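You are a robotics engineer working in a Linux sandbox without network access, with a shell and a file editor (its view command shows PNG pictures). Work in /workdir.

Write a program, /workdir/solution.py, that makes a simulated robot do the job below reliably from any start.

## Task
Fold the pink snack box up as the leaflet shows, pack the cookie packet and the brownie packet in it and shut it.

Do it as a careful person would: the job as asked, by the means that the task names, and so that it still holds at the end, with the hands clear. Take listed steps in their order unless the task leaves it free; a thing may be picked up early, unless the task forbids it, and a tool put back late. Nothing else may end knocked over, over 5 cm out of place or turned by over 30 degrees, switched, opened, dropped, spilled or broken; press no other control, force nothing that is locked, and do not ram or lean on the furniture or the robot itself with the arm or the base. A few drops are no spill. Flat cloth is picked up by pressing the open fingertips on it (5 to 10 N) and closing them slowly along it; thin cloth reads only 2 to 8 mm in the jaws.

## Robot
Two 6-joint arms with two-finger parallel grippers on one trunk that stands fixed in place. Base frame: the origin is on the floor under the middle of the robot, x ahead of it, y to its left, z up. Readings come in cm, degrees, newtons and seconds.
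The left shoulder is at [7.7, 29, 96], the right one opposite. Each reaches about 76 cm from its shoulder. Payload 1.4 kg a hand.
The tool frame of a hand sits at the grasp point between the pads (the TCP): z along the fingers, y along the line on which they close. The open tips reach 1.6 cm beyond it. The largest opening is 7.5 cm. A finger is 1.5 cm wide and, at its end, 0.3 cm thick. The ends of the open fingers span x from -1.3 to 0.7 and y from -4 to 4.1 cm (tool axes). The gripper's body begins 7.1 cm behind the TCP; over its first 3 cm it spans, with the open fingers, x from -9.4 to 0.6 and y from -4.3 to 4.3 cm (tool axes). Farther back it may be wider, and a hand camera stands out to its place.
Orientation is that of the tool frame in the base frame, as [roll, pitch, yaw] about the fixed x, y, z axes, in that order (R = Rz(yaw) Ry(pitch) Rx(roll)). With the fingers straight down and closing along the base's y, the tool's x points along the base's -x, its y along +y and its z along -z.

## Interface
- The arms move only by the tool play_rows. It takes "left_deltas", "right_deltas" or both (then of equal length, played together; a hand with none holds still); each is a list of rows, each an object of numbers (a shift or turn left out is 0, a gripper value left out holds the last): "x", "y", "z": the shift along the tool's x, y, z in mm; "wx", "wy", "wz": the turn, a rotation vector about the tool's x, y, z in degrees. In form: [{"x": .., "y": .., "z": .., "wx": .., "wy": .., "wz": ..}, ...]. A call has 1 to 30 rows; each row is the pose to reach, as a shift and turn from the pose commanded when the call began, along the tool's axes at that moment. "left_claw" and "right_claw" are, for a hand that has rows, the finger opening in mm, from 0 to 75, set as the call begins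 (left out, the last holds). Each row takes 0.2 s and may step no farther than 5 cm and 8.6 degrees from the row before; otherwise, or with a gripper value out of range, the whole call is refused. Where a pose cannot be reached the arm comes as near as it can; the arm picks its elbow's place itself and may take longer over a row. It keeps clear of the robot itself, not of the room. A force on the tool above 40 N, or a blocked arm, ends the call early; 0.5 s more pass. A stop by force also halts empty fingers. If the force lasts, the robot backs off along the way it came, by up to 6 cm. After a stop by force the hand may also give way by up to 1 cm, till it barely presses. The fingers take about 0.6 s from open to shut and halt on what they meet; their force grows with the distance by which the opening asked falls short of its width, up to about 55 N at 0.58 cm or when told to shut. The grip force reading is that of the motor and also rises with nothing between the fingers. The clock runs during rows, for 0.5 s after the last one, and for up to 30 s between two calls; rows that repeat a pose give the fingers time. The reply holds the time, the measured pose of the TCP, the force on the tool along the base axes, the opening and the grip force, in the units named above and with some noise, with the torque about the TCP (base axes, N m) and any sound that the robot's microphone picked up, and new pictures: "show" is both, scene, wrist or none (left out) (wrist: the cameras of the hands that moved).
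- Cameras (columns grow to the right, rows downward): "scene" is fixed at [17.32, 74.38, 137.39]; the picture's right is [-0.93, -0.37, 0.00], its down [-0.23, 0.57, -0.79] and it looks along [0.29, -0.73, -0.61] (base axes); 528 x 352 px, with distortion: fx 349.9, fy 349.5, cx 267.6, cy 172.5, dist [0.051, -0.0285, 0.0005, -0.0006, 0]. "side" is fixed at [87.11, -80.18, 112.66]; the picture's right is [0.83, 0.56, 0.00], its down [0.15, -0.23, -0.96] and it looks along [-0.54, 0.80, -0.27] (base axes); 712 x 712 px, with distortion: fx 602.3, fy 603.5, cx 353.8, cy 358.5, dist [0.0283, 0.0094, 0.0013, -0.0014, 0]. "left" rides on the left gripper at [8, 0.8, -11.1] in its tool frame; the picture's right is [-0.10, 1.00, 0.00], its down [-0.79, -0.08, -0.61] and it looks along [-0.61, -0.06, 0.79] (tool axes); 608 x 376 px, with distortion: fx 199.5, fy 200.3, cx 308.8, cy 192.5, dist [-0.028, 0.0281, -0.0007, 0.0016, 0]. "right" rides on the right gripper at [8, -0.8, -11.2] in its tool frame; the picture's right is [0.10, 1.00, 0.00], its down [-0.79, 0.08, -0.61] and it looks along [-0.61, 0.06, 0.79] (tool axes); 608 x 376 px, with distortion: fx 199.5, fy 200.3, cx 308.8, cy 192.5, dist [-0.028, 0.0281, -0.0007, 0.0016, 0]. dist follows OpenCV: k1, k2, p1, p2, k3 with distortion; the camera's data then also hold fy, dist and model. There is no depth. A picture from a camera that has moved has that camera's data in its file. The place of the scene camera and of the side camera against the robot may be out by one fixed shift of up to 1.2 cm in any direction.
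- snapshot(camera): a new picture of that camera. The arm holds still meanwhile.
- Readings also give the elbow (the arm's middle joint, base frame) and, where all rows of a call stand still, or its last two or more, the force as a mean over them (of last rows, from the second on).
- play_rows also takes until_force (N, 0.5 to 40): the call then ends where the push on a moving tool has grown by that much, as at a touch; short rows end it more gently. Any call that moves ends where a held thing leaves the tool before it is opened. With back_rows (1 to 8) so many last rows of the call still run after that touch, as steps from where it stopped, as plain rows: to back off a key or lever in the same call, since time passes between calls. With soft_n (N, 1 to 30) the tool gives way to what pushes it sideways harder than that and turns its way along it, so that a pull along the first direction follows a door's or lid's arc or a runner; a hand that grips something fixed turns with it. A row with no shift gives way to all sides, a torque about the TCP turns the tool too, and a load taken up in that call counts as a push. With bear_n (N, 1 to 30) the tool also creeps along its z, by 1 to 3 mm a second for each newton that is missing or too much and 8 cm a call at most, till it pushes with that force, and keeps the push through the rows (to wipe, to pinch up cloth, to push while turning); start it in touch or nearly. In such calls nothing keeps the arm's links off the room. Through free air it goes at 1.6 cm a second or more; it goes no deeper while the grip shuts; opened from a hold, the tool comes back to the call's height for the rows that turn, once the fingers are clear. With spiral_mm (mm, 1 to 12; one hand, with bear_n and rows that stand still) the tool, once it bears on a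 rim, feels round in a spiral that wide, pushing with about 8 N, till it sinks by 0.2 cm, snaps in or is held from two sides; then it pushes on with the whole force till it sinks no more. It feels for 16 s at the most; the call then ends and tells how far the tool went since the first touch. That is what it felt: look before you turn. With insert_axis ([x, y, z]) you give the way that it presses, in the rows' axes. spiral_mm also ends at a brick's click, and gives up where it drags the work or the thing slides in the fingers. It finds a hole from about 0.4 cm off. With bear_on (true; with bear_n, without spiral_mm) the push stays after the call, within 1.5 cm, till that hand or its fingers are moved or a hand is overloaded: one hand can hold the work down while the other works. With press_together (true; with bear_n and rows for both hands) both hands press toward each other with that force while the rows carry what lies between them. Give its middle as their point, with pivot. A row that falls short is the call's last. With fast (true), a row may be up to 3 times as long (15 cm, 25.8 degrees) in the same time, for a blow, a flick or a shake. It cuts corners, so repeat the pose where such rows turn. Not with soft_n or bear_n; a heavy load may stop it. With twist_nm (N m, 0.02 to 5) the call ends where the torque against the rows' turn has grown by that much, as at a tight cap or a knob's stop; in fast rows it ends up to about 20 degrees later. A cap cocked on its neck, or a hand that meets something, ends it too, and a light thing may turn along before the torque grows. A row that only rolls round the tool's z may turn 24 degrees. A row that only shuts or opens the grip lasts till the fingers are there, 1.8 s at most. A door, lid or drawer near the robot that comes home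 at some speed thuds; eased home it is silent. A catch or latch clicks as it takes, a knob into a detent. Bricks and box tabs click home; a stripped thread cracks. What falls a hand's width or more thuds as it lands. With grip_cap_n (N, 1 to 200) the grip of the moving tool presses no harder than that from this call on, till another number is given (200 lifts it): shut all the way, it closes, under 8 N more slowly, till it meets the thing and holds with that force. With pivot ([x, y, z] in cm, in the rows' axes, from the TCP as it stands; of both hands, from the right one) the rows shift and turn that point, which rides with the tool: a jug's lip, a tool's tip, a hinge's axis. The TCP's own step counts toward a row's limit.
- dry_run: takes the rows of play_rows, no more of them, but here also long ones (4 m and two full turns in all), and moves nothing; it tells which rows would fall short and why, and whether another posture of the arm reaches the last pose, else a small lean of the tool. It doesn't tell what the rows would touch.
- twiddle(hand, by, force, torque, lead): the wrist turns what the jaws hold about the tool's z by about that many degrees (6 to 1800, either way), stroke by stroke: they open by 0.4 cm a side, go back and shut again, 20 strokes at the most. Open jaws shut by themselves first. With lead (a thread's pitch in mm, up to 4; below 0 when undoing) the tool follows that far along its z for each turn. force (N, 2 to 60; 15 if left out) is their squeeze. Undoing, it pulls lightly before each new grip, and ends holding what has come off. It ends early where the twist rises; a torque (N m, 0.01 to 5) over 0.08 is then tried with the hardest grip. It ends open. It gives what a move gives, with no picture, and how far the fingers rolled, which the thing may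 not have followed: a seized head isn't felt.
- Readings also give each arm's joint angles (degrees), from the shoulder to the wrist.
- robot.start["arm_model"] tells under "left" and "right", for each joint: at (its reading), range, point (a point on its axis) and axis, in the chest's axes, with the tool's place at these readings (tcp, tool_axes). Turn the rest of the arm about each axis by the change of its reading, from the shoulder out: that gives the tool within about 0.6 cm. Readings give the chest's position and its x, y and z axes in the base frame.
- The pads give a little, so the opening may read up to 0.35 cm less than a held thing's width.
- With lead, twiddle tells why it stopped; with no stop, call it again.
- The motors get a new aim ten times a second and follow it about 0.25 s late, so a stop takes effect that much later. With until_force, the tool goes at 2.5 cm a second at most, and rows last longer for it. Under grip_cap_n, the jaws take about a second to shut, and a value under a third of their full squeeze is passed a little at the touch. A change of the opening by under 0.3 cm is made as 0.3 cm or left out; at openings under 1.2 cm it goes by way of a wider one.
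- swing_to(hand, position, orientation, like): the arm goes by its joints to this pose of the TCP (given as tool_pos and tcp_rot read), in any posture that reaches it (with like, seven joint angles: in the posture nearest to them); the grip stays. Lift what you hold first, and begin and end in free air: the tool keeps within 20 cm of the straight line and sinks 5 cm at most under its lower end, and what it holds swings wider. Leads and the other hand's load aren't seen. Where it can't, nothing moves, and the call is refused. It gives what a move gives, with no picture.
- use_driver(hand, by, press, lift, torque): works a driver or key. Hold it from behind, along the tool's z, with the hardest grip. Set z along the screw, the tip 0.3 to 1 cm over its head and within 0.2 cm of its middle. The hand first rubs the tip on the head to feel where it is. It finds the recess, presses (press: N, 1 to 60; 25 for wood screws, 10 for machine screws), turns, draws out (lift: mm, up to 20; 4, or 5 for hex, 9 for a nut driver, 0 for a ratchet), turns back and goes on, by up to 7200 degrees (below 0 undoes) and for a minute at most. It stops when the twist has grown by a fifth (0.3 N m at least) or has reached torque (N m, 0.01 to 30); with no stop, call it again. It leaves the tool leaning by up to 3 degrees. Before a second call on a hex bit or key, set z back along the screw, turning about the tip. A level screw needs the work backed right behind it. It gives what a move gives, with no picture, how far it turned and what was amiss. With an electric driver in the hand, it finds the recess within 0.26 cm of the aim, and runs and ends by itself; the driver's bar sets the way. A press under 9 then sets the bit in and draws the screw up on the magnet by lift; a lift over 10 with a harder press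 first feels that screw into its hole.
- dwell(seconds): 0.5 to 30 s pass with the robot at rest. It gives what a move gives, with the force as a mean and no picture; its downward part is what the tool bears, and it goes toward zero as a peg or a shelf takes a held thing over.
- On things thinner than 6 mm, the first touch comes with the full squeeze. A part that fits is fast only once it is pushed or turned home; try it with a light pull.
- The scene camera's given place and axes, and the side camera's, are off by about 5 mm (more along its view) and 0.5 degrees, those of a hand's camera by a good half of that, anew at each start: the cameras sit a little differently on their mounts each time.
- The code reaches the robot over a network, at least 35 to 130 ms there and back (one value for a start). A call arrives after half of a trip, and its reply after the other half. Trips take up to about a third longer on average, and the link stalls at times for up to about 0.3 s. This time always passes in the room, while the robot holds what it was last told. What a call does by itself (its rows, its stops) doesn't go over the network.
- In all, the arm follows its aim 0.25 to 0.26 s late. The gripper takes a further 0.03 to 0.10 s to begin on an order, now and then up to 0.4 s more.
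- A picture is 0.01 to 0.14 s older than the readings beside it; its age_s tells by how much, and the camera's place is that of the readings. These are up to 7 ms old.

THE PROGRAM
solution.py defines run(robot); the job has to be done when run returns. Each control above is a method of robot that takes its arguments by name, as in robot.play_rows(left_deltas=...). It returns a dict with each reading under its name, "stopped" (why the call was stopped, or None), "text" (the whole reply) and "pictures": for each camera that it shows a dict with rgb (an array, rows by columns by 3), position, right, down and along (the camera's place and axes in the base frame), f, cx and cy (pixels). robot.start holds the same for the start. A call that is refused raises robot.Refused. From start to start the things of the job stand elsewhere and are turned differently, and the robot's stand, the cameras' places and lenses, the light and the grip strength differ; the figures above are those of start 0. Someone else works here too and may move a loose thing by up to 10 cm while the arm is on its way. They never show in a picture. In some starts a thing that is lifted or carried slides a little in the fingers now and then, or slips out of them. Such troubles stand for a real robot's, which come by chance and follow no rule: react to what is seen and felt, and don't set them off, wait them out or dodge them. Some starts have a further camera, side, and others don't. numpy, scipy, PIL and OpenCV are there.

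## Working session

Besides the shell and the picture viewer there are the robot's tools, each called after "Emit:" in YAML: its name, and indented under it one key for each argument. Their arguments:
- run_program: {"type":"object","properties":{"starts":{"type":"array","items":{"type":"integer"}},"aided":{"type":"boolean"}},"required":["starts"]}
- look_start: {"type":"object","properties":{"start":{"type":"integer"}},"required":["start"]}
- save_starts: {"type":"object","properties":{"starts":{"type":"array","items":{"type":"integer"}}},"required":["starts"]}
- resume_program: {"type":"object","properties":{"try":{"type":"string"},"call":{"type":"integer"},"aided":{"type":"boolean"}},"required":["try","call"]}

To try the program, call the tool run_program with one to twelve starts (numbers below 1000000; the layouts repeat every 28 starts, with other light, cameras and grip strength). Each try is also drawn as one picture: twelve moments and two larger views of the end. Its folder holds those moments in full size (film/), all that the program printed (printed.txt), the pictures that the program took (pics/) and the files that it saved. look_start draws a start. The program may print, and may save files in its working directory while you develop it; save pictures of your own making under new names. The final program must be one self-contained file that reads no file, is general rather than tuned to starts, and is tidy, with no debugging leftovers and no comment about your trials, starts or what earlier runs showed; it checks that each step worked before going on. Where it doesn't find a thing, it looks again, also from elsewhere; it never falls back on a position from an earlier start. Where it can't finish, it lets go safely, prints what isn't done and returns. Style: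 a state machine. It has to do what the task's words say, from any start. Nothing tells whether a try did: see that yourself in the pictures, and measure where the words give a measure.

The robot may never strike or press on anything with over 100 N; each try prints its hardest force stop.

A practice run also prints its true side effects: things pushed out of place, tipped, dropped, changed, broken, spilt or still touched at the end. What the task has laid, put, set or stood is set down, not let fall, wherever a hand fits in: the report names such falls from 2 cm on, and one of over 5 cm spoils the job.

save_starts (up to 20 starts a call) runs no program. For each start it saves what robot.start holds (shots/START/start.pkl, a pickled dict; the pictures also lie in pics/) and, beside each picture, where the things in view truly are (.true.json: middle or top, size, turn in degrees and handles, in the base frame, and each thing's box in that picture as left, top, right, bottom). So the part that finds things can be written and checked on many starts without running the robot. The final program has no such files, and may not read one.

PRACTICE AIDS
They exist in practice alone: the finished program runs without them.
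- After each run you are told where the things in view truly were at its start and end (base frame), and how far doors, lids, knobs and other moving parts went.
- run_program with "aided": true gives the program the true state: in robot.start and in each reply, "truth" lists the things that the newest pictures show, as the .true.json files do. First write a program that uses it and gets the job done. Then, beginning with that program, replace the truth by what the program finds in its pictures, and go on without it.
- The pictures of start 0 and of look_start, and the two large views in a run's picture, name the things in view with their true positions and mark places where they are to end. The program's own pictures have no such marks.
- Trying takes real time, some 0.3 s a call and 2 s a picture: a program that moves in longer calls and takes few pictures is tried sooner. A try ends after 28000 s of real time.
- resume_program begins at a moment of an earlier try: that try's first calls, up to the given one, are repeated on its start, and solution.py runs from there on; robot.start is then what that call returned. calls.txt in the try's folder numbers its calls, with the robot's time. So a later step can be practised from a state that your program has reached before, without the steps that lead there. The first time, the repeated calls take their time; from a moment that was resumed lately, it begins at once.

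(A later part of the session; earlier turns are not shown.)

```bash
cd /workdir; ls; wc -l src/*
```

```text
__pycache__
an1.py
an2.py
an3.py
an4.py
cal.pkl
cal0.py
cal1.py
e1.py
e2.py
e3.py
e4.py
e5.py
e6.py
e7.py
e8.py
fake.py
fing.pkl
fing.py
fing2.py
geo.py
last.sh
ld.py
mk.sh
mont.py
ortho.npy
ov.py
pics
polys.py
runs
shots
solution.py
src
start0
t1.py
top.py
v
  295 src/arm.py
  114 src/dev.py
   25 src/dev0.py
    8 src/devv.py
  417 src/job.py
  133 src/kin.py
  162 src/model.py
   67 src/rig0.py
  277 src/see.py
 1498 total
```

```bash
cd /workdir; cat src/kin.py src/model.py
```

```text
import functools
import itertools
import math
import time

import cv2
import numpy as np
from scipy.spatial.distance import cdist
from scipy.spatial.transform import Rotation

UP = np.array([0.0, 0.0, 1.0])


def unit(v):
    v = np.asarray(v, float)
    return v / np.linalg.norm(v)


def cos(deg):
    return math.cos(math.radians(deg))


def sin(deg):
    return math.sin(math.radians(deg))


def cross(a, b):
    return np.array([a[1] * b[2] - a[2] * b[1], a[2] * b[0] - a[0] * b[2], a[0] * b[1] - a[1] * b[0]])


def rot(axis, deg):
    return Rotation.from_rotvec(unit(axis) * math.radians(deg)).as_matrix()


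def pose(R=None, p=(0, 0, 0)):
    T = np.eye(4)
    if R is not None:
        T[:3, :3] = R
    T[:3, 3] = p
    return T


def inv(T):
    return pose(T[:3, :3].T, -T[:3, :3].T @ T[:3, 3])


def apply(T, P):
    return np.asarray(P, float) @ T[:3, :3].T + T[:3, 3]


def turn_of(R):
    return np.degrees(Rotation.from_matrix(R).as_rotvec())


def from_turn(w):
    return Rotation.from_rotvec(np.radians(w)).as_matrix()


def aim(z, x):
    """Tool axes with the fingers along z and the camera side as near to x as may be."""
    z = unit(z)
    x = unit(np.asarray(x, float) - z * np.dot(x, z))
    return np.column_stack([x, cross(z, x), z])


def blend(A, B, s):
    R = A[:3, :3] @ from_turn(s * turn_of(A[:3, :3].T @ B[:3, :3]))
    return pose(R, A[:3, 3] + s * (B[:3, 3] - A[:3, 3]))


BASE = {'left': np.array([6.0, 30.0, 96.0]), 'right': np.array([6.0, -30.0, 96.0])}
UPPER, FORE, FORE_BEND, LINK4, LINK6, TOOL_OFF = 26.4, 25.22, 13.77, 7.4, 16.65, 4.4
LIMITS = np.array([[-148, 173], [-88, 118], [2, 175], [-88, 88], [2, 178], [-118, 118]], float)


def solve_arm(side, T):
    """Joint angles (base, shoulder, elbow, pitch, swing, roll), the spare reach and the link points."""
    x, z, p = T[:3, 0], T[:3, 2], T[:3, 3]
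    W = p - TOOL_OFF * x - LINK6 * z - BASE[side]
    a = math.atan2(W[1], W[0])
    r = np.array([math.cos(a), math.sin(a), 0.0])
    n = np.array([-r[1], r[0], 0.0])
    swing = math.asin(np.clip(z @ n, -1, 1))
    dip = math.atan2(-z[2], z @ r)
    d = math.cos(dip) * r - math.sin(dip) * UP
    P = W - LINK4 * d - 2.0 * r
    u, v = P @ r, P[2]
    L = math.hypot(u, v)
    spare = UPPER + FORE - L
    c = np.clip((L * L - UPPER ** 2 - FORE ** 2) / (2 * UPPER * FORE), -1, 1)
    bend = math.acos(c)
    lean = math.atan2(u, v) - math.atan2(FORE * math.sin(bend), UPPER + FORE * c)
    q2, q3 = math.degrees(lean), math.degrees(bend) + FORE_BEND
    q4 = math.degrees(dip) + 90 - q2 - q3
    x0 = cross(n, d)
    q6 = math.degrees(math.atan2(cross(x0, x) @ z, x0 @ x))
    q = np.array([math.degrees(a), q2, q3, q4, 90 + math.degrees(swing), q6])
    S = BASE[side] + 2.0 * r
    elbow = S + UPPER * (math.sin(lean) * r + math.cos(lean) * UP)
    return q, spare, np.array([S, elbow, S + P, BASE[side] + W])


def forward(side, q):
    """Tool pose at these joint angles, and the Jacobian there (metres and radians)."""
    a, q2, q3, q4, q5, q6 = np.radians(q)
    r = np.array([math.cos(a), math.sin(a), 0.0])
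    n = np.array([-r[1], r[0], 0.0])
    S = BASE[side] + 2.0 * r
    E = S + UPPER * (math.sin(q2) * r + math.cos(q2) * UP)
    b = q2 + q3 - math.radians(FORE_BEND)
    P = E + FORE * (math.sin(b) * r + math.cos(b) * UP)
    dip = q2 + q3 + q4 - math.pi / 2
    d = math.cos(dip) * r - math.sin(dip) * UP
    W = P + LINK4 * d
    z = math.sin(q5) * d - math.cos(q5) * n
    x0 = cross(n, d)
    x = math.cos(q6) * x0 + math.sin(q6) * cross(z, x0)
    T = pose(np.column_stack([x, cross(z, x), z]), W + TOOL_OFF * x + LINK6 * z)
    axes = np.array([UP, n, n, n, -x0, z])
    points = np.array([BASE[side], S, E, P, W, W])
    return T, np.vstack([np.cross(axes, T[:3, 3] - points).T / 100, axes.T])


def slack(side, T):
    """How far the pose is from the arm's limits, in degrees (below 0: out of reach)."""
    q, spare, _ = solve_arm(side, T)
    m = min((q - LIMITS[:, 0]).min(), (LIMITS[:, 1] - q).min())
    return min(m, (spare - 0.3) * 10)


def read_pose(reply, side):
    R = Rotation.from_euler('xyz', reply[side + '_tcp_rot'], degrees=True).as_matrix()
    return pose(R, reply[side + '_tool_pos'])


# ---------------------------------------------------------------- the box
# Box frame: x along the long walls, y toward the lid, z up from the table; cm.
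CARD = 0.26
HALF_X, HALF_Y, WALL = 8.83, 6.15, 5.33


def _mirror(points):
    return [(-x, y) for x, y in points[::-1]]


def _panels():
    """name: (parent, point on the crease, axis of the fold, outline on the flat blank)."""
    arc = [(math.cos(a), -11.48 + math.sin(a)) for a in np.radians([180, 135, 90, 45, 0])]
    tuck = [(7.33, 23.45), (7.33, 26.2), (6.8, 27.4), (5.6, 27.95)]
    P = {'base': (None, (0, 0), (1, 0), [(-8.83, -6.15), (8.83, -6.15), (8.83, 6.15), (-8.83, 6.15)]),
         'front': ('base', (0, -6.15), (-1, 0),
                   [(-8.5, -11.48)] + arc + [(8.5, -11.48), (8.5, -6.15), (-8.5, -6.15)]),
         'back': ('base', (0, 6.15), (1, 0), [(-8.5, 6.15), (8.5, 6.15), (8.5, 11.48), (-8.5, 11.48)]),
         'lid': ('back', (0, 11.48), (1, 0), [(-7.69, 11.48), (7.69, 11.48), (7.69, 23.45), (-7.69, 23.45)]),
         'tuck': ('lid', (0, 23.45), (1, 0), tuck + _mirror(tuck))}
    ear = [(8.5, 6.5), (13.8, 6.5), (14.2, 6.9), (14.2, 9.7), (11.7, 11.08), (8.5, 11.3)]
    inner = [(14.81, -5.95), (19.9, -5.68), (19.9, -4.4), (20.17, -4.2), (20.17, -2.3), (19.9, -2.1)]
    wing = [(7.69, 11.7), (8.5, 11.8), (9.2, 12.2), (10.2, 13.27), (11.25, 14.85), (12.12, 16.75),
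            (12.12, 21.25), (7.69, 22.8)]
    for s, sign in (('R', 1), ('L', -1)):
        for name, parent, x, outline in (
                ('ear_f', 'front', 8.5, [(a, -b) for a, b in ear[::-1]]),
                ('ear_b', 'back', 8.5, ear),
                ('outer', 'base', 8.83, [(8.83, -6.28), (14.14, -6.28), (14.14, 6.28), (8.83, 6.28)]),
                ('top', 'outer' + s, 14.14, [(14.14, -5.98), (14.81, -5.98), (14.81, 5.98), (14.14, 5.98)]),
                ('inner', 'top' + s, 14.81, inner + [(a, -b) for a, b in inner[::-1]]),
                ('wing', 'lid', 7.69, wing)):
            P[name + s] = (parent, (sign * x, 0), (0, -sign), outline if sign > 0 else _mirror(outline))
    return P


PANELS = _panels()
NAMES = list(PANELS)
HINGES = NAMES[1:]
PARENT = [-1] + [NAMES.index(PANELS[n][0]) for n in HINGES]
PIVOT = np.array([[*PANELS[n][1], CARD / 2] for n in NAMES])
AXIS = np.array([[*PANELS[n][2], 0.0] for n in NAMES])
OUTLINE = [np.array(PANELS[n][3], float) for n in NAMES]
CARRIES = np.eye(len(NAMES), dtype=bool)
for _k in range(1, len(NAMES)):
    CARRIES[:, _k] |= CARRIES[:, PARENT[_k]]


def panel_frames(B, angles):
    """For each panel, the map from the flat blank to where the panel is."""
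    frames = [B]
    for k in range(1, len(NAMES)):
        R = rot(AXIS[k], angles[k - 1])
        frames.append(frames[PARENT[k]] @ pose(R, PIVOT[k] - R @ PIVOT[k]))
    return np.array(frames)


def fold_state(**angles):
    return np.array([float(angles.get(n, angles.get(n[:-1], 0.0))) for n in HINGES])


def inside(outline, P):
    a, b = outline, np.roll(outline, -1, 0)
    x, y = P[:, :1], P[:, 1:2]
    crosses = (a[:, 1] > y) != (b[:, 1] > y)
    at = a[:, 0] + (y - a[:, 1]) * (b[:, 0] - a[:, 0]) / (b[:, 1] - a[:, 1] + 1e-12)
    return (crosses & (x < at)).sum(1) % 2 == 1


def _edge_points(spacing=0.45):
    """Points on the panels' rims: panel, place, outward normal, and the panel joined there (-1: cut edge)."""
    rows = []
    slots = [np.array([(x - 0.22, y - 1.2), (x - 0.22, y + 1.2), (x + 0.22, y + 1.2), (x + 0.22, y - 1.2)])
             for x in (-8.13, 8.13) for y in (-3.25, 3.25)]
    for k, outline in list(enumerate(OUTLINE)) + [(0, s) for s in slots]:
        for a, b in zip(outline, np.roll(outline, -1, 0)):
            length = np.linalg.norm(b - a)
            if length < 0.9:
                continue
            n = np.array([b[1] - a[1], a[0] - b[0]]) / length
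            for s in np.linspace(0.3, length - 0.3, max(2, int(length / spacing))):
                p = a + (b - a) * s / length
                joined = [j for j in range(len(NAMES)) if (PARENT[j] == k or PARENT[k] == j)
                          and inside(OUTLINE[j], (p + 0.05 * n)[None])[0]]
                near = any(inside(OUTLINE[j], (p + 0.3 * n)[None])[0] for j in range(len(NAMES)) if j != k)
                if joined and PARENT[k] == joined[0]:
                    continue
                rows.append([k, *p, CARD / 2, *n, 0, joined[0] if joined else -1, near, not any(outline is o for o in OUTLINE)])
    rows = np.array(rows, float)
    return rows[:, 0].astype(int), rows[:, 1:4], rows[:, 4:7], rows[:, 7].astype(int), rows[:, 9] > 0


RIM_PANEL, RIM_POINT, RIM_NORMAL, RIM_JOINED, RIM_SLOT = _edge_points()


def first_hit(frames, eye, targets):
    """Along the rays from the eye through the targets: the first panel met, and at what share of the way."""
    share = np.full(len(targets), np.inf)
    panel = np.full(len(targets), -1)
    for k, F in enumerate(frames):
        e = (eye - F[:3, 3]) @ F[:3, :3]
        d = (targets - eye) @ F[:3, :3]
        for z in (0.0, CARD):
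            s = (z - e[2]) / np.where(np.abs(d[:, 2]) < 1e-9, 1e-9, d[:, 2])
            P = e[:2] + d[:, :2] * s[:, None]
            i = np.nonzero((s > 0) & (s < share) & (P > OUTLINE[k].min(0)).all(1) & (P < OUTLINE[k].max(0)).all(1))[0]
            i = i[inside(OUTLINE[k], P[i])]
            share[i], panel[i] = s[i], k
    return panel, share


def _fences():
    """For each panel, the lines (normal, offset) of its convex hull, padded to one length."""
    fences = []
    for outline in OUTLINE:
        a = cv2.convexHull(outline.astype(np.float32))[:, 0].astype(float)
        n = (np.roll(a, -1, 0) - a)[:, ::-1] * (1, -1)
        n *= np.sign(((a - a.mean(0)) * n).sum(1))[:, None] / np.linalg.norm(n, axis=1, keepdims=True)
        fences.append(np.resize(np.c_[n, -(a * n).sum(1)], (12, 3)))
    return np.array(fences)


FENCES = _fences()


def panel_gaps(frames, balls):
    """The gap between each panel and each ball."""
    P = (balls[None, :, :3] - frames[:, None, :3, 3]) @ frames[:, :3, :3]
    beside = (P[..., :2] @ FENCES[..., :2].transpose(0, 2, 1) + FENCES[:, None, :, 2]).max(-1)
    return np.hypot(np.maximum(beside, 0), P[..., 2] - CARD / 2) - CARD / 2 - balls[:, 3]


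# ---------------------------------------------------------------- the hand
FINGER_BALLS = 48


@functools.lru_cache(None)
def hand_balls(opening):
    """Balls (x, y, z, radius in the tool frame) that cover the fingers, the gripper and its camera."""
    balls = []
    for sign in (-1, 1):
        for z, xs, r in ((1.4, (0.4, -0.4), 0.22), (0.7, (0.45, -0.2, -0.8), 0.25), (0.0, (0.5, -0.4, -1.2), 0.28),
                         (-0.8, (0.55, -0.5, -1.6), 0.38), (-1.8, (0.5, -0.8, -2.0), 0.6),
                         (-3.0, (0.3, -1.2, -2.6), 0.85), (-4.4, (0.1, -1.8, -3.7), 1.15),
                         (-5.8, (0.0, -2.5, -5.0, -7.5), 1.2)):
            balls += [(x, sign * (opening / 2 + r), z, r) for x in xs]
    balls += [(x, y, -7.9, 1.6) for x in (-0.6, -3.1, -5.7, -8.2) for y in (-3.3, -1.1, 1.1, 3.3)]
    balls += [(-4.4, 0, z, 3.4) for z in (-11, -14, -16.7)]
    balls += [(x, 0, -11.5, 0.8) for x in (0.5, 2.5, 4.5, 6.3)] + [(8.2, 0, -11.4, 1.7)]
    return np.array(balls)


def arm_balls(side, T, opening):
    """The hand's balls and those of the arm's links, in the base frame."""
    hand = hand_balls(round(float(opening), 1))
    S, E, P, W = solve_arm(side, T)[2]
    links = [(*(W + (P - W) * s), 3.8) for s in (0.5, 1.0)]
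    links += [(*(P + (E - P) * s), 3.8) for s in np.linspace(0.15, 1, 7)]
    links += [(*(E + (S - E) * s), 4.5) for s in np.linspace(0.15, 1, 6)]
    return np.vstack([np.c_[apply(T, hand[:, :3]), hand[:, 3]], links])
```

```bash
cd /workdir; cat src/see.py src/arm.py
```

```text
# ---------------------------------------------------------------- seeing
class View:
    """One picture with its lens, and the images that edges are sought in."""

    def __init__(self, name, picture):
        self.name, self.rgb = name, np.ascontiguousarray(picture['rgb'][..., :3])
        self.f = np.array([picture['f'], picture.get('fy', picture['f'])])
        self.c = np.array([picture['cx'], picture['cy']])
        self.dist = np.array(picture.get('dist', np.zeros(5)), float)
        axes = np.column_stack([picture['right'], picture['down'], picture['along']])
        self.given = pose(Rotation.from_matrix(axes).as_matrix(), picture['position'])
        self.size = np.array(self.rgb.shape[1::-1])
        im = cv2.GaussianBlur(self.rgb.astype(np.float32), (0, 0), 0.7)
        self.red = im[..., 0] - im[..., 1]
        self.light = np.log(im[..., 0] + im[..., 1] + im[..., 2] + 15)
        self.pink = pink_mask(im).astype(np.float32)
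        self.nudge = np.zeros(6)
        self.joints = None
        self.balls = np.zeros((0, 4))

    def project(self, T, X):
        P = (X - T[:3, 3]) @ T[:3, :3]
        z = np.maximum(P[..., 2], 0.2)
        x, y = P[..., 0] / z, P[..., 1] / z
        k1, k2, p1, p2, k3 = self.dist
        r = np.minimum(x * x + y * y, 4.0)
        s = 1 + r * (k1 + r * (k2 + r * k3))
        u = np.stack([x * s + 2 * p1 * x * y + p2 * (r + 2 * x * x), y * s + p1 * (r + 2 * y * y) + 2 * p2 * x * y], -1)
        return np.where(P[..., 2:] > 0.2, u * self.f + self.c, -1e4)

    def slopes(self, T, X):
        """How the pixels move with the points: n x 2 x 3."""
        u = self.project(T, X)
        return np.stack([(self.project(T, X + 0.01 * e) - u) * 100 for e in np.eye(3)], -1)

    def rays(self, T, pixels):
        K = np.array([[self.f[0], 0, self.c[0]], [0, self.f[1], self.c[1]], [0, 0, 1]])
        x = cv2.undistortPoints(np.asarray(pixels, float).reshape(-1, 1, 2), K, self.dist).reshape(-1, 2)
        return np.c_[x, np.ones(len(x))] @ T[:3, :3].T

    def within(self, u, margin=3):
        return ((u > margin) & (u < self.size - 1 - margin)).all(-1)

    def hidden(self, T, X, margin=0.25):
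        """Which points lie behind the robot."""
        d = X - T[:3, 3]
        length = np.linalg.norm(d, axis=1, keepdims=True)
        c = self.balls[:, :3] - T[:3, 3]
        along = (d / length) @ c.T
        across = (c * c).sum(1) - along ** 2
        reach = self.balls[:, 3] * 1.15 + margin
        return ((along > 3.0) & (along < length + 0.5 * reach) & (across < reach ** 2)).any(1)

    def top_view(self, T, image, xs, ys, z):
        X = np.stack(np.broadcast_arrays(xs[:, None], ys[None, :], z), -1)
        u = self.project(T, X).astype(np.float32)
        return cv2.remap(image, u[..., 0], u[..., 1], cv2.INTER_LINEAR), self.within(u, 1), X


def sample(image, u):
    u = np.clip(u, -5, 5000).astype(np.float32)
    return cv2.remap(image, u[..., 0], u[..., 1], cv2.INTER_LINEAR, borderMode=cv2.BORDER_REPLICATE)


def pink_mask(im):
    r, g, b = im[..., 0] + 1, im[..., 1] + 1, im[..., 2] + 1
    return (r > 70) & (g < 0.88 * r) & (g > 0.42 * r) & (b > 0.85 * g) & (b < 1.03 * r)


def shifted(T, x):
    return T @ pose(from_turn(x[:3]), x[3:6])


class World:
    """What is known of the box and of the cameras' and joints' errors, as one Gaussian estimate."""
    OFFSET = {'left': slice(0, 6), 'right': slice(6, 12)}
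    MOUNT = {'left': slice(12, 18), 'right': slice(18, 24), 'scene': slice(24, 30), 'side': slice(30, 36)}
    TABLE, PLACE, TIP, FOLD = 36, slice(37, 40), slice(40, 43), slice(43, 43 + len(HINGES))
    SIZE = 43 + len(HINGES)
    NUDGE = np.array([0.3, 0.3, 0.3, 0.15, 0.15, 0.15])

    def __init__(self, start):
        self.x = np.zeros(self.SIZE)
        self.x[self.TABLE] = 76.0
        spread = ([1.5, 1.5, 2, 3, 3, 3] * 2 + [0.4, 0.4, 0.4, 0.25, 0.25, 0.25] * 2 + [0.5, 0.5, 0.5, 0.8, 0.8, 1.0] * 2
                  + [0.5, 50, 50, 90, 0.01, 0.01, 0.01] + [0.01] * len(HINGES))
        self.P = np.diag(np.square(spread))
        self.lens = {s: inv(read_pose(start, s)) @ View(s, start['pictures'][s]).given for s in BASE}

    def box(self, x=None):
        x = self.x if x is None else x
        (px, py, yaw), (a, b, lift) = x[self.PLACE], x[self.TIP]
        return pose(rot(UP, yaw) @ from_turn([a, b, 0]), [px, py, x[self.TABLE] + lift])

    def frames(self, x=None):
        x = self.x if x is None else x
        return panel_frames(self.box(x), x[self.FOLD])

    def index(self, name):
        return self.FOLD.start + HINGES.index(name)

    def angle(self, name):
        return float(self.x[self.index(name)])

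    def doubt(self, name):
        return math.sqrt(self.P[self.index(name), self.index(name)])

    def forget(self, i, value, spread):
        self.x[i] = value
        self.P[i, :] = self.P[:, i] = 0
        self.P[i, i] = spread ** 2

    def expect(self, spread=10.0, **angles):
        for name, value in angles.items():
            self.forget(self.index(name), value, spread)

    def loosen(self, shift=0.5, turn=2.0):
        i = np.arange(self.SIZE)[self.PLACE]
        self.P[i, i] += np.square([shift, shift, turn])

    def camera(self, view, x=None, nudge=None):
        x = self.x if x is None else x
        T = view.given
        if view.name in BASE:
            T = forward(view.name, view.joints + x[self.OFFSET[view.name]])[0] @ self.lens[view.name]
        return shifted(shifted(T, x[self.MOUNT[view.name]]), view.nudge if nudge is None else nudge)

    def rim(self, view, T, frames, angles):
        """The rim points that this view should show: place, panel, pixel, normal in the picture, kind."""
        F = frames[RIM_PANEL]
        X = np.einsum('nij,nj->ni', F[:, :3, :3], RIM_POINT) + F[:, :3, 3]
        N = np.einsum('nij,nj->ni', F[:, :3, :3], RIM_NORMAL)
        Z = F[:, :3, 2]
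        along = np.cross(Z, N)
        sight = X - T[:3, 3]
        sight /= np.linalg.norm(sight, axis=1, keepdims=True)
        facing = (Z * sight).sum(1)
        out = np.cross(along, sight) * np.sign(facing)[:, None]
        spread = np.linalg.norm(out, axis=1, keepdims=True)
        out /= np.maximum(spread, 1e-6)
        crease = RIM_JOINED >= 0
        N2 = np.einsum('nij,nj->ni', frames[RIM_JOINED][:, :3, :3], RIM_NORMAL)
        bent = np.abs(angles[RIM_JOINED - 1])
        behind = crease & ((N2 * out).sum(1) < 0)
        X = X + np.where(crease[:, None], np.where(behind[:, None], out, -Z * np.sign(facing)[:, None]),
                         Z * np.sign((Z * out).sum(1))[:, None]) * CARD / 2
        u = view.project(T, X)
        keep = view.within(u) & (spread[:, 0] > 0.3) & (np.abs(facing) > 0.08) & (~crease | behind) & (~crease | (bent > 25))
        i = np.nonzero(keep)[0]
        i = i[~view.hidden(T, X[i])]
        depth = np.linalg.norm(X[i] - T[:3, 3], axis=1)
        step = (out[i] * (depth / view.f[0] * 2.5)[:, None])
        _, share = first_hit(frames, T[:3, 3], X[i] - 0.2 * step)
        beyond, far = first_hit(frames, T[:3, 3], X[i] + step)
        free = share > 1 - 0.45 / np.maximum(np.abs(facing[i]), 0.3) / depth
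        gap = (beyond < 0) | (RIM_SLOT[i] & (beyond == 0))
        free &= gap | ((far - 1) * depth > 0.7)
        i, gap = i[free], gap[free]
        t = view.project(T, X[i] + 0.05 * along[i]) - u[i]
        n = np.c_[t[:, 1], -t[:, 0]] / np.linalg.norm(t, axis=1, keepdims=True)
        n *= np.sign(((view.project(T, X[i] + 0.05 * out[i]) - u[i]) * n).sum(1))[:, None]
        return X[i], RIM_PANEL[i], u[i], n, gap, np.minimum(1.0, np.linalg.norm(t, axis=1) * 9 / 5)

    @staticmethod
    def seek(view, u, n, gap, reach):
        """Along each normal, the offset of the likeliest edge within its reach, and whether there is one."""
        most = int(np.ceil(reach.max())) + 3
        s = np.arange(-most, most + 0.1, 0.5)
        Q = u[:, None] + n[:, None] * s[None, :, None]
        t = np.c_[-n[:, 1], n[:, 0]][:, None] * 1.3
        red, light = ((sample(im, Q) + sample(im, Q + t) + sample(im, Q - t)) / 3 for im in (view.red, view.light))
        pink = sample(view.pink, Q) * view.within(Q, 1)
        s = s[5:-5]
        level = np.maximum(red[:, :-10], 25)
        cut = (red[:, 3:-7] - red[:, 7:-3]) / level * (red[:, 10:] < 0.6 * level) * view.within(Q[:, 10:], 1)
        shade = np.abs(light[:, 3:-7] - light[:, 7:-3]) * pink[:, 10:]
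        strength = np.where(gap[:, None], cut / 0.22, shade / 0.035) * pink[:, :-10]
        score = np.minimum(strength, 2.0 + 0.1 * strength) * np.exp(-0.7 * (s / reach[:, None]) ** 2)
        peak = np.zeros_like(strength, bool)
        peak[:, 1:-1] = (strength[:, 1:-1] >= strength[:, :-2]) & (strength[:, 1:-1] > strength[:, 2:])
        score *= peak & (np.abs(s) <= reach[:, None]) & (strength > 1)
        k = np.clip(score.argmax(1), 1, len(s) - 2)
        i = np.arange(len(k))
        a, b, c = strength[i, k - 1], strength[i, k], strength[i, k + 1]
        return s[k] + 0.5 * np.clip(0.5 * (a - c) / np.minimum(a - 2 * b + c, -1e-6), -0.5, 0.5), score[i, k] > 0

    def jacobian(self, view, x, nudge, X, panel, frames):
        """How points on the panels move, as the camera sees it, with the estimate and the view's own nudge."""
        J = np.zeros((len(X), 3, self.SIZE + 6))
        T, B = self.camera(view, x, nudge), frames[0]
        own = list(range(self.SIZE)[self.MOUNT[view.name]]) + list(range(self.SIZE, self.SIZE + 6))
        if view.name in BASE:
            own += list(range(self.SIZE)[self.OFFSET[view.name]])
        for j in own:
            y = np.r_[x, nudge]
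            y[j] += 0.01
            J[:, :, j] = (apply(T @ inv(self.camera(view, y[:-6], y[-6:])), X) - X) * 100
        for j in range(self.TABLE, self.FOLD.start):
            y = x.copy()
            y[j] += 0.01
            J[:, :, j] = (apply(self.box(y) @ inv(B), X) - X) * 100
        for k in range(1, len(NAMES)):
            moved = CARRIES[k, panel]
            axis, pivot = frames[k][:3, :3] @ AXIS[k], apply(frames[k], PIVOT[k])
            J[moved, :, self.FOLD.start + k - 1] = np.cross(axis, X[moved] - pivot) * math.pi / 180
        return J

    def fit(self, views, rounds=9, guess=None):
        """Bring the estimate to the edges in these views. Gives it, its covariance and how well it agrees."""
        m = self.SIZE
        mean = np.r_[self.x, np.zeros(6 * len(views))]
        P = np.zeros((len(mean),) * 2)
        P[:m, :m] = self.P
        P[m:, m:] = np.diag(np.concatenate([(self.NUDGE * (1 if v.name in BASE else 0.05)) ** 2 for v in views]))
        prior, y, C = np.linalg.inv(P), mean.copy(), P
        if guess is not None:
            y[:m] = guess
        for turn in range(rounds):
            H, g = prior.copy(), prior @ (mean - y)
            frames = self.frames(y[:m])
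            seen, agreed = np.zeros(len(NAMES)), np.zeros(len(NAMES))
            for k, view in enumerate(views):
                cols = np.r_[:m, m + 6 * k:m + 6 * k + 6]
                T = self.camera(view, y[:m], y[cols[-6:]])
                X, panel, u, n, gap, weight = self.rim(view, T, frames, y[self.FOLD])
                if len(X) < 3:
                    continue
                J = self.jacobian(view, y[:m], y[cols[-6:]], X, panel, frames)
                J = np.einsum('ni,nij,njk->nk', n, view.slopes(T, X), J)
                spread = np.sqrt(np.maximum(((J @ P[np.ix_(cols, cols)]) * J).sum(1), 0))
                reach = np.clip(2.5 * np.minimum(spread, 14) * 0.62 ** turn, 2.5, 35)
                d, found = self.seek(view, u, n, gap, reach)
                noise = np.where(gap, 1.0, 1.6) * np.maximum(1.0, reach / 3)
                w = found * weight / noise ** 2 / (1 + (d / np.maximum(0.9, reach / 2.5)) ** 2)
                H[np.ix_(cols, cols)] += J.T @ (J * w[:, None])
                g[cols] += J.T @ (w * d)
                np.add.at(seen, panel, weight * np.where(gap, 1.0, 0.5))
                np.add.at(agreed, panel, weight * np.where(gap, 1.0, 0.5) * found * (np.abs(d) < 1.6))
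            C = np.linalg.inv(H)
            y = y + C @ g
        return {'x': y[:m], 'P': (C[:m, :m] + C[:m, :m].T) / 2, 'nudges': y[m:].reshape(-1, 6), 'seen': seen,
                'agreed': agreed, 'share': agreed.sum() / max(seen.sum(), 1.0)}

    def accept(self, fit, views):
        self.x, self.P = fit['x'], fit['P']
        for view, nudge in zip(views, fit['nudges']):
            view.nudge = nudge

    def fit_tips(self, view, opening):
        """Correct a hand camera's mount by where its own fingertips show against the card."""
        side, count = view.name, 0
        cols = np.arange(self.SIZE)[self.MOUNT[side]]
        for sign in ((-1, 1) if opening > 1 else (0,)):
            X = np.array([[0.72, sign * (opening / 2 + 0.14), 1.6]])
            at = lambda m: view.project(shifted(self.lens[side], m), X)[0]
            u = at(self.x[cols])
            corner = np.round(u).astype(int) - (14, 14)
            patch = view.rgb[corner[1]:corner[1] + 30, corner[0]:corner[0] + 29, 0].astype(np.float32)
            rim = np.r_[patch[:3].ravel(), patch[:12, :2].ravel(), patch[:12, -2:].ravel()]
            dark, bright = np.percentile(patch, 3), np.median(rim)
            if rim.min() < 0.75 * bright or bright < 2 * dark:
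                continue
            mask = cv2.resize(patch, None, fx=4, fy=4, interpolation=cv2.INTER_CUBIC) < (dark + bright) / 2
            ys, xs = np.nonzero(mask)
            top = ys < ys.min() + 8
            if len(ys) < 300 or np.ptp(xs[top]) > 36:
                continue
            found = corner + (np.array([xs[top].mean(), ys.min()]) + 0.5) / 4 - 0.5
            J = np.zeros((2, self.SIZE))
            J[:, cols] = np.array([(at(self.x[cols] + 0.01 * e) - u) * 100 for e in np.eye(6)]).T
            K = self.P @ J.T @ np.linalg.inv(J @ self.P @ J.T + np.eye(2) * 0.5 ** 2)
            self.x = self.x + K @ (found - u)
            self.P = self.P - K @ J @ self.P
            count += 1
        return count


# ---------------------------------------------------------------- moving
STIFFNESS = np.array([80.0, 80.0, 80.0, 10.0, 10.0, 10.0]) * math.pi / 180    # N m per degree
FRICTION = np.array([0.3, 0.95, 0.85, 0.8, 0.72, 0.75])                       # degrees of lag
SWEEP = np.array([1.0, 1.0, 0.8, 0.5, 0.4, 0.25])                             # how far each joint carries the hand
TIP = np.array([0.0, 0.0, 1.6])
OTHER = {'left': 'right', 'right': 'left'}
SHELF_X, SHELF_Z = 14.0, 86.2
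ROOM = np.r_[np.clip(0.16 * (1.2 - hand_balls(0.0)[:, 2]), 0, 1.8), [2.0] * 15]


def strain(side, T):
    """0 for a pose well within the arm's limits, over 2 for one beyond them."""
    return (max(9 - slack(side, T), 0) / 6) ** 2


class Step:
    """A pose to pass through, with the force that the fingertips are to exert there."""

    def __init__(self, T, force=(0, 0, 0), at=TIP):
        self.T, self.force, self.at = T, np.array(force, float), np.array(at, float)

    def moved(self, shift):
        return Step(pose(None, shift) @ self.T, self.force, self.at)

    def back(self, distance):
        return Step(self.T @ pose(None, (0, 0, -distance)), at=self.at)

    def pushing(self, force):
        return Step(self.T, force, self.at)

    def toward(self, other, s):
        at = other.at
        A, B = self.T @ pose(None, at), other.T @ pose(None, at)
        return Step(blend(A, B, s) @ pose(None, -at), self.force + s * (other.force - self.force), at)


class Arm:
    """Turns true poses and forces into commands for a soft arm with joint friction."""

    def __init__(self, side, world, start):
        self.side, self.world = side, world
        self.command = read_pose(start, side)
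        self.joints = solve_arm(side, self.command)[0]
        self.opening = start[side + '_gripper_width']
        self.way, self.learnt = np.zeros(6), np.zeros((2, 6))
        self.nudge, self.nudged_at = np.zeros(6), self.joints
        self.wanted = self.joints
        self.goal = Step(self.pose())

    def local(self, joints):
        """The part of the last picture's correction that still holds at these joint angles."""
        fade = math.exp(-np.sum(((joints - self.nudged_at) / 40.0) ** 2))
        M = shifted(self.world.lens[self.side], self.world.x[World.MOUNT[self.side]])
        return shifted(M, self.nudge * fade) @ inv(M)

    def pose(self):
        return forward(self.side, self.joints + self.world.x[World.OFFSET[self.side]])[0] @ self.local(self.joints)

    def balls(self):
        return arm_balls(self.side, self.pose(), self.opening)

    def joints_for(self, T):
        offset = self.world.x[World.OFFSET[self.side]]
        q = solve_arm(self.side, T)[0] - offset
        return solve_arm(self.side, T @ inv(self.local(q)))[0] - offset

    def give(self, q, step):
        T, J = forward(self.side, q)
        return J.T @ np.r_[step.force, np.cross(T[:3, :3] @ step.at / 100, step.force)] / STIFFNESS

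    def lag(self, q):
        """How far each joint stays behind its command, by the way that it last went."""
        T = forward(self.side, q)[0]
        load = np.linalg.norm((apply(T, (-TOOL_OFF, 0, -LINK6)) - BASE[self.side])[:2]) - 30
        band = FRICTION + (0, 0.037 * load, 0, 0, 0, 0)
        up, down = band + self.learnt[0], self.learnt[1] - band
        return (up + down) / 2 + self.way * (up - down) / 2 - (0, 0.1 + 0.012 * load, 0, 0, 0, 0)

    def plan(self, steps):
        commands = []
        for step in steps:
            q = self.joints_for(step.T)
            self.way = np.clip(self.way + 10 * (q - self.wanted), -1, 1)
            self.wanted, self.goal = q, step
            aimed = np.clip(q + self.lag(q) + self.give(q, step), LIMITS[:, 0] + 0.5, LIMITS[:, 1] - 0.5)
            commands.append(forward(self.side, aimed)[0])
        return commands

    def rows(self, commands):
        back, rows = inv(self.command), []
        for T in commands:
            D = back @ T
            rows.append(dict(zip(('x', 'y', 'z', 'wx', 'wy', 'wz'), map(float, np.r_[D[:3, 3] * 10, turn_of(D[:3, :3])]))))
        self.command = commands[-1]
        return rows

    def learn(self):
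        """In free air, what is left between the wanted and the reached joint angles is friction."""
        error = self.wanted - self.joints
        self.learnt = np.clip(self.learnt + 0.8 * error * np.array([self.way > 0.8, self.way < -0.8]), -0.8, 0.8)

    def anchor(self):
        """Take the place that the hand has got to as the place that it was sent to."""
        self.goal = Step(self.pose(), self.goal.force, self.goal.at)
        self.wanted = self.joints_for(self.goal.T)

    def force(self):
        """The force that the fingertips exert, from how far the joints stand off their command."""
        T, J = forward(self.side, self.joints)
        off = solve_arm(self.side, self.command)[0] - self.joints - self.lag(self.joints)
        lever = T[:3, :3] @ self.goal.at / 100
        A = (J[:3] + np.cross(J[3:].T, lever).T).T / STIFFNESS[:, None]
        return np.linalg.lstsq(A, off, rcond=None)[0]


class Rig:
    """The robot's two arms and cameras, and what has been seen with them."""

    def __init__(self, robot):
        self.robot, self.reply = robot, robot.start
        self.world = World(robot.start)
        self.arms = {s: Arm(s, self.world, robot.start) for s in BASE}
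        self.things = np.zeros((0, 4))

    def take(self, reply):
        self.reply = reply
        for side, arm in self.arms.items():
            arm.joints = solve_arm(side, read_pose(reply, side))[0]
            arm.opening = reply[side + '_gripper_width']
        return reply

    def swing(self, side, T):
        arm = self.arms[side]
        q = arm.joints_for(T)
        C = forward(side, q)[0]
        angles = Rotation.from_matrix(C[:3, :3]).as_euler('xyz', degrees=True)
        self.take(self.robot.swing_to(hand=side, position=C[:3, 3].tolist(), orientation=angles.tolist()))
        arm.command, arm.goal, arm.wanted = C, Step(T), arm.joints
        arm.way = np.clip((q - arm.joints) / FRICTION, -1, 1)

    def move(self, paths, speed=12.0, turn=30.0, claws=None, rest=1, **options):
        """Lead the hands through these steps together; speed in cm and turn in degrees a second."""
        claws = claws or {}
        paths = {s: [p if isinstance(p, Step) else Step(p) for p in (path if isinstance(path, list) else [path])]
                 for s, path in paths.items()}
        for side in claws:
            paths.setdefault(side, [self.arms[side].goal])
        count = max(len(p) for p in paths.values())
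        paths = {s: [self.arms[s].goal] + p + [p[-1]] * (count - len(p)) for s, p in paths.items()}
        shares = [max(max(np.linalg.norm(apply(p[i].T, TIP) - apply(p[i + 1].T, TIP)) / speed,
                          np.linalg.norm(turn_of(p[i].T[:3, :3].T @ p[i + 1].T[:3, :3])) / turn,
                          np.linalg.norm(p[i].force - p[i + 1].force) / 15, 1e-3) for p in paths.values()) / 0.2
                  for i in range(count)]
        ends = np.r_[0, np.cumsum(shares)]
        marks = np.interp(np.linspace(0, ends[-1], math.ceil(ends[-1]) + 1)[1:], ends, np.arange(count + 1))
        parts = [(min(int(m), count - 1), m - min(int(m), count - 1)) for m in marks] + [(count - 1, 1.0)] * rest
        commands = {s: self.arms[s].plan([p[i].toward(p[i + 1], k) for i, k in parts]) for s, p in paths.items()}
        return self.play(commands, claws, **options)

    def play(self, commands, claws, **options):
        dense = {s: [] for s in commands}
        for i in range(len(next(iter(commands.values())))):
            last = {s: dense[s][-1] if i else self.arms[s].command for s in commands}
            n = max(math.ceil(max(np.linalg.norm(last[s][:3, 3] - c[i][:3, 3]) / 4.8,
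                                  np.linalg.norm(turn_of(last[s][:3, :3].T @ c[i][:3, :3])) / 8.3, 0.1))
                    for s, c in commands.items())
            for s, c in commands.items():
                dense[s] += [blend(last[s], c[i], (k + 1) / n) for k in range(n)]
        for k in range(0, len(next(iter(dense.values()))), 30):
            call = {s + '_deltas': self.arms[s].rows(c[k:k + 30]) for s, c in dense.items()}
            call.update({s + '_claw': float(np.clip(w * 10, 0, 75)) for s, w in claws.items()})
            if self.take(self.robot.play_rows(**call, **options))['stopped']:
                for side in commands:
                    arm = self.arms[side]
                    arm.command, arm.wanted, arm.goal = read_pose(self.reply, side), arm.joints, Step(arm.pose())
                return False
        return True

    def miss(self, side):
        arm = self.arms[side]
        return apply(arm.goal.T, arm.goal.at) - apply(arm.pose(), arm.goal.at)

    def settle(self, side, within=0.12, tries=3):
        """In free air: correct the command until the fingertips are where they should be."""
        arm = self.arms[side]
        for _ in range(tries):
            arm.learn()
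            if np.linalg.norm(self.miss(side)) < within:
                break
            error = arm.joints_for(arm.goal.T) - arm.joints
            arm.way = np.where(np.abs(error) > 0.12, np.sign(error), 0.7 * arm.way)
            self.play({side: arm.plan([arm.goal] * 2)}, {})

    def touch(self, side, step, way=-UP):
        """Go to this step and on along the way until the fingertips stop. Gives how far past it they got."""
        arm, reached = self.arms[side], []
        for depth in np.arange(0.45, 2.5, 0.45):
            self.move({side: step.moved(way * depth)}, speed=2.5)
            reached.append((apply(arm.pose(), step.at) - apply(step.T, step.at)) @ way)
            if len(reached) > 1 and reached[-1] - reached[-2] < 0.2:
                break
        arm.goal = step.moved(way * reached[-1])
        arm.wanted = arm.joints_for(arm.goal.T)
        return reached[-1]

    def gaps(self, side, T, opening, frames, other=None):
        """For each ball of the arm at this pose, the gap to the card, the furniture and the other arm."""
        balls = arm_balls(side, T, opening)
        if other is None:
            other = self.arms[OTHER[side]].balls()
        other = np.vstack([other, self.things])
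        P, r = balls[:, :3], balls[:, 3]
        shelf = np.hypot(np.maximum(P[:, 0] - SHELF_X, 0), np.maximum(np.abs(P[:, 2] - SHELF_Z) - 3.3, 0))
        shelf[-3:] = np.inf
        near = (cdist(P, other[:, :3]) - other[:, 3]).min(1) - 0.5
        fixed = np.minimum(np.minimum(P[:, 2] - self.world.x[World.TABLE], shelf), near) - r
        return np.minimum(fixed, panel_gaps(frames, balls).min(0))

    def trouble(self, side, T, opening, frames, other=None):
        """How near this pose comes to a collision or to the arm's limits; 0 where there is room."""
        lack = np.maximum(ROOM - self.gaps(side, T, opening, frames, other), 0)
        return float((lack ** 2).max() + 0.05 * (lack ** 2).sum()) + strain(side, T)

    def route(self, side, T, opening):
        """Joint angles on a short way to this pose that keeps clear of everything."""
        arm, frames = self.arms[side], self.world.frames()
        other = self.arms[OTHER[side]].balls()
        a, b = solve_arm(side, arm.goal.T)[0], solve_arm(side, T)[0]
        gaps = lambda q: self.gaps(side, forward(side, q)[0], opening, frames, other)
        ends = gaps(a), gaps(b)

        def lack(q):
            need = np.minimum(ends[0] + 0.06 * np.abs(q - a).max(), ends[1] + 0.06 * np.abs(q - b).max())
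            return (np.minimum(need, 2.2) - 0.2 - gaps(q)).max()

        def dense(path):
            return [p + (q - p) * s for p, q in zip(path, path[1:])
                    for s in np.linspace(0, 1, int(np.abs((q - p) * SWEEP).max() / 2.5) + 2)[1:]]

        random, paths = np.random.default_rng(0), [[a, b]]
        for k in range(500):
            size = random.uniform(0.2, 1.5)
            shift = size * (random.normal(0, 1, 6) * (9, 6, 8, 14, 14, 10) - (0, 12, 0, 0, 0, 0))
            shares = [random.random()] if k % 2 else [0.3 * random.random(), 1 - 0.3 * random.random()]
            vias = [a + s * (b - a) + shift + size * random.normal(0, 4, 6) for s in shares]
            paths.append([a, *np.clip(vias, LIMITS[:, 0] + 3, LIMITS[:, 1] - 3), b])
        paths.sort(key=lambda path: np.linalg.norm(np.diff(path, axis=0) * SWEEP, axis=1).sum())
        best, least = paths[0], np.inf
        for path in paths:
            points, worst = path[1:-1] + list(random.permutation(dense(path))), 0.0
            for q in points:
                worst = max(worst, lack(q))
                if worst >= least:
                    break
            else:
                best, least = path, worst
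                if least <= 0:
                    break
        if least > 0: print('route', side, 'lack', round(least, 2))  #D
        return dense(best)

    def travel(self, side, goal, opening=None):
        """Bring the hand to this step through free air."""
        goal = goal if isinstance(goal, Step) else Step(goal)
        width = max(opening or 0, self.arms[side].opening)
        path = [Step(forward(side, q)[0], at=goal.at) for q in self.route(side, goal.T, width)[:-1]]
        return self.move({side: path + [goal]}, speed=18, turn=40, claws=None if opening is None else {side: opening})

    def balls(self):
        return np.vstack([arm.balls() for arm in self.arms.values()])

    def view(self, camera):
        view = View(camera, self.robot.snapshot(camera=camera)['pictures'][camera])
        if camera in BASE:
            arm = self.arms[camera]
            view.joints = arm.joints = solve_arm(camera, view.given @ inv(self.world.lens[camera]))[0]
        view.balls = self.balls()
        return view

    def adopt(self, fit, views):
        self.world.accept(fit, views)
        for view in views:
            if view.name in BASE:
                self.arms[view.name].nudge, self.arms[view.name].nudged_at = view.nudge, view.joints

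    def look(self, *cameras):
        views = [self.view(c) for c in cameras]
        for view in views:
            if view.name in BASE:
                self.world.fit_tips(view, self.arms[view.name].opening)
        fit = self.world.fit(views)
        self.adopt(fit, views)
        return fit, views
```

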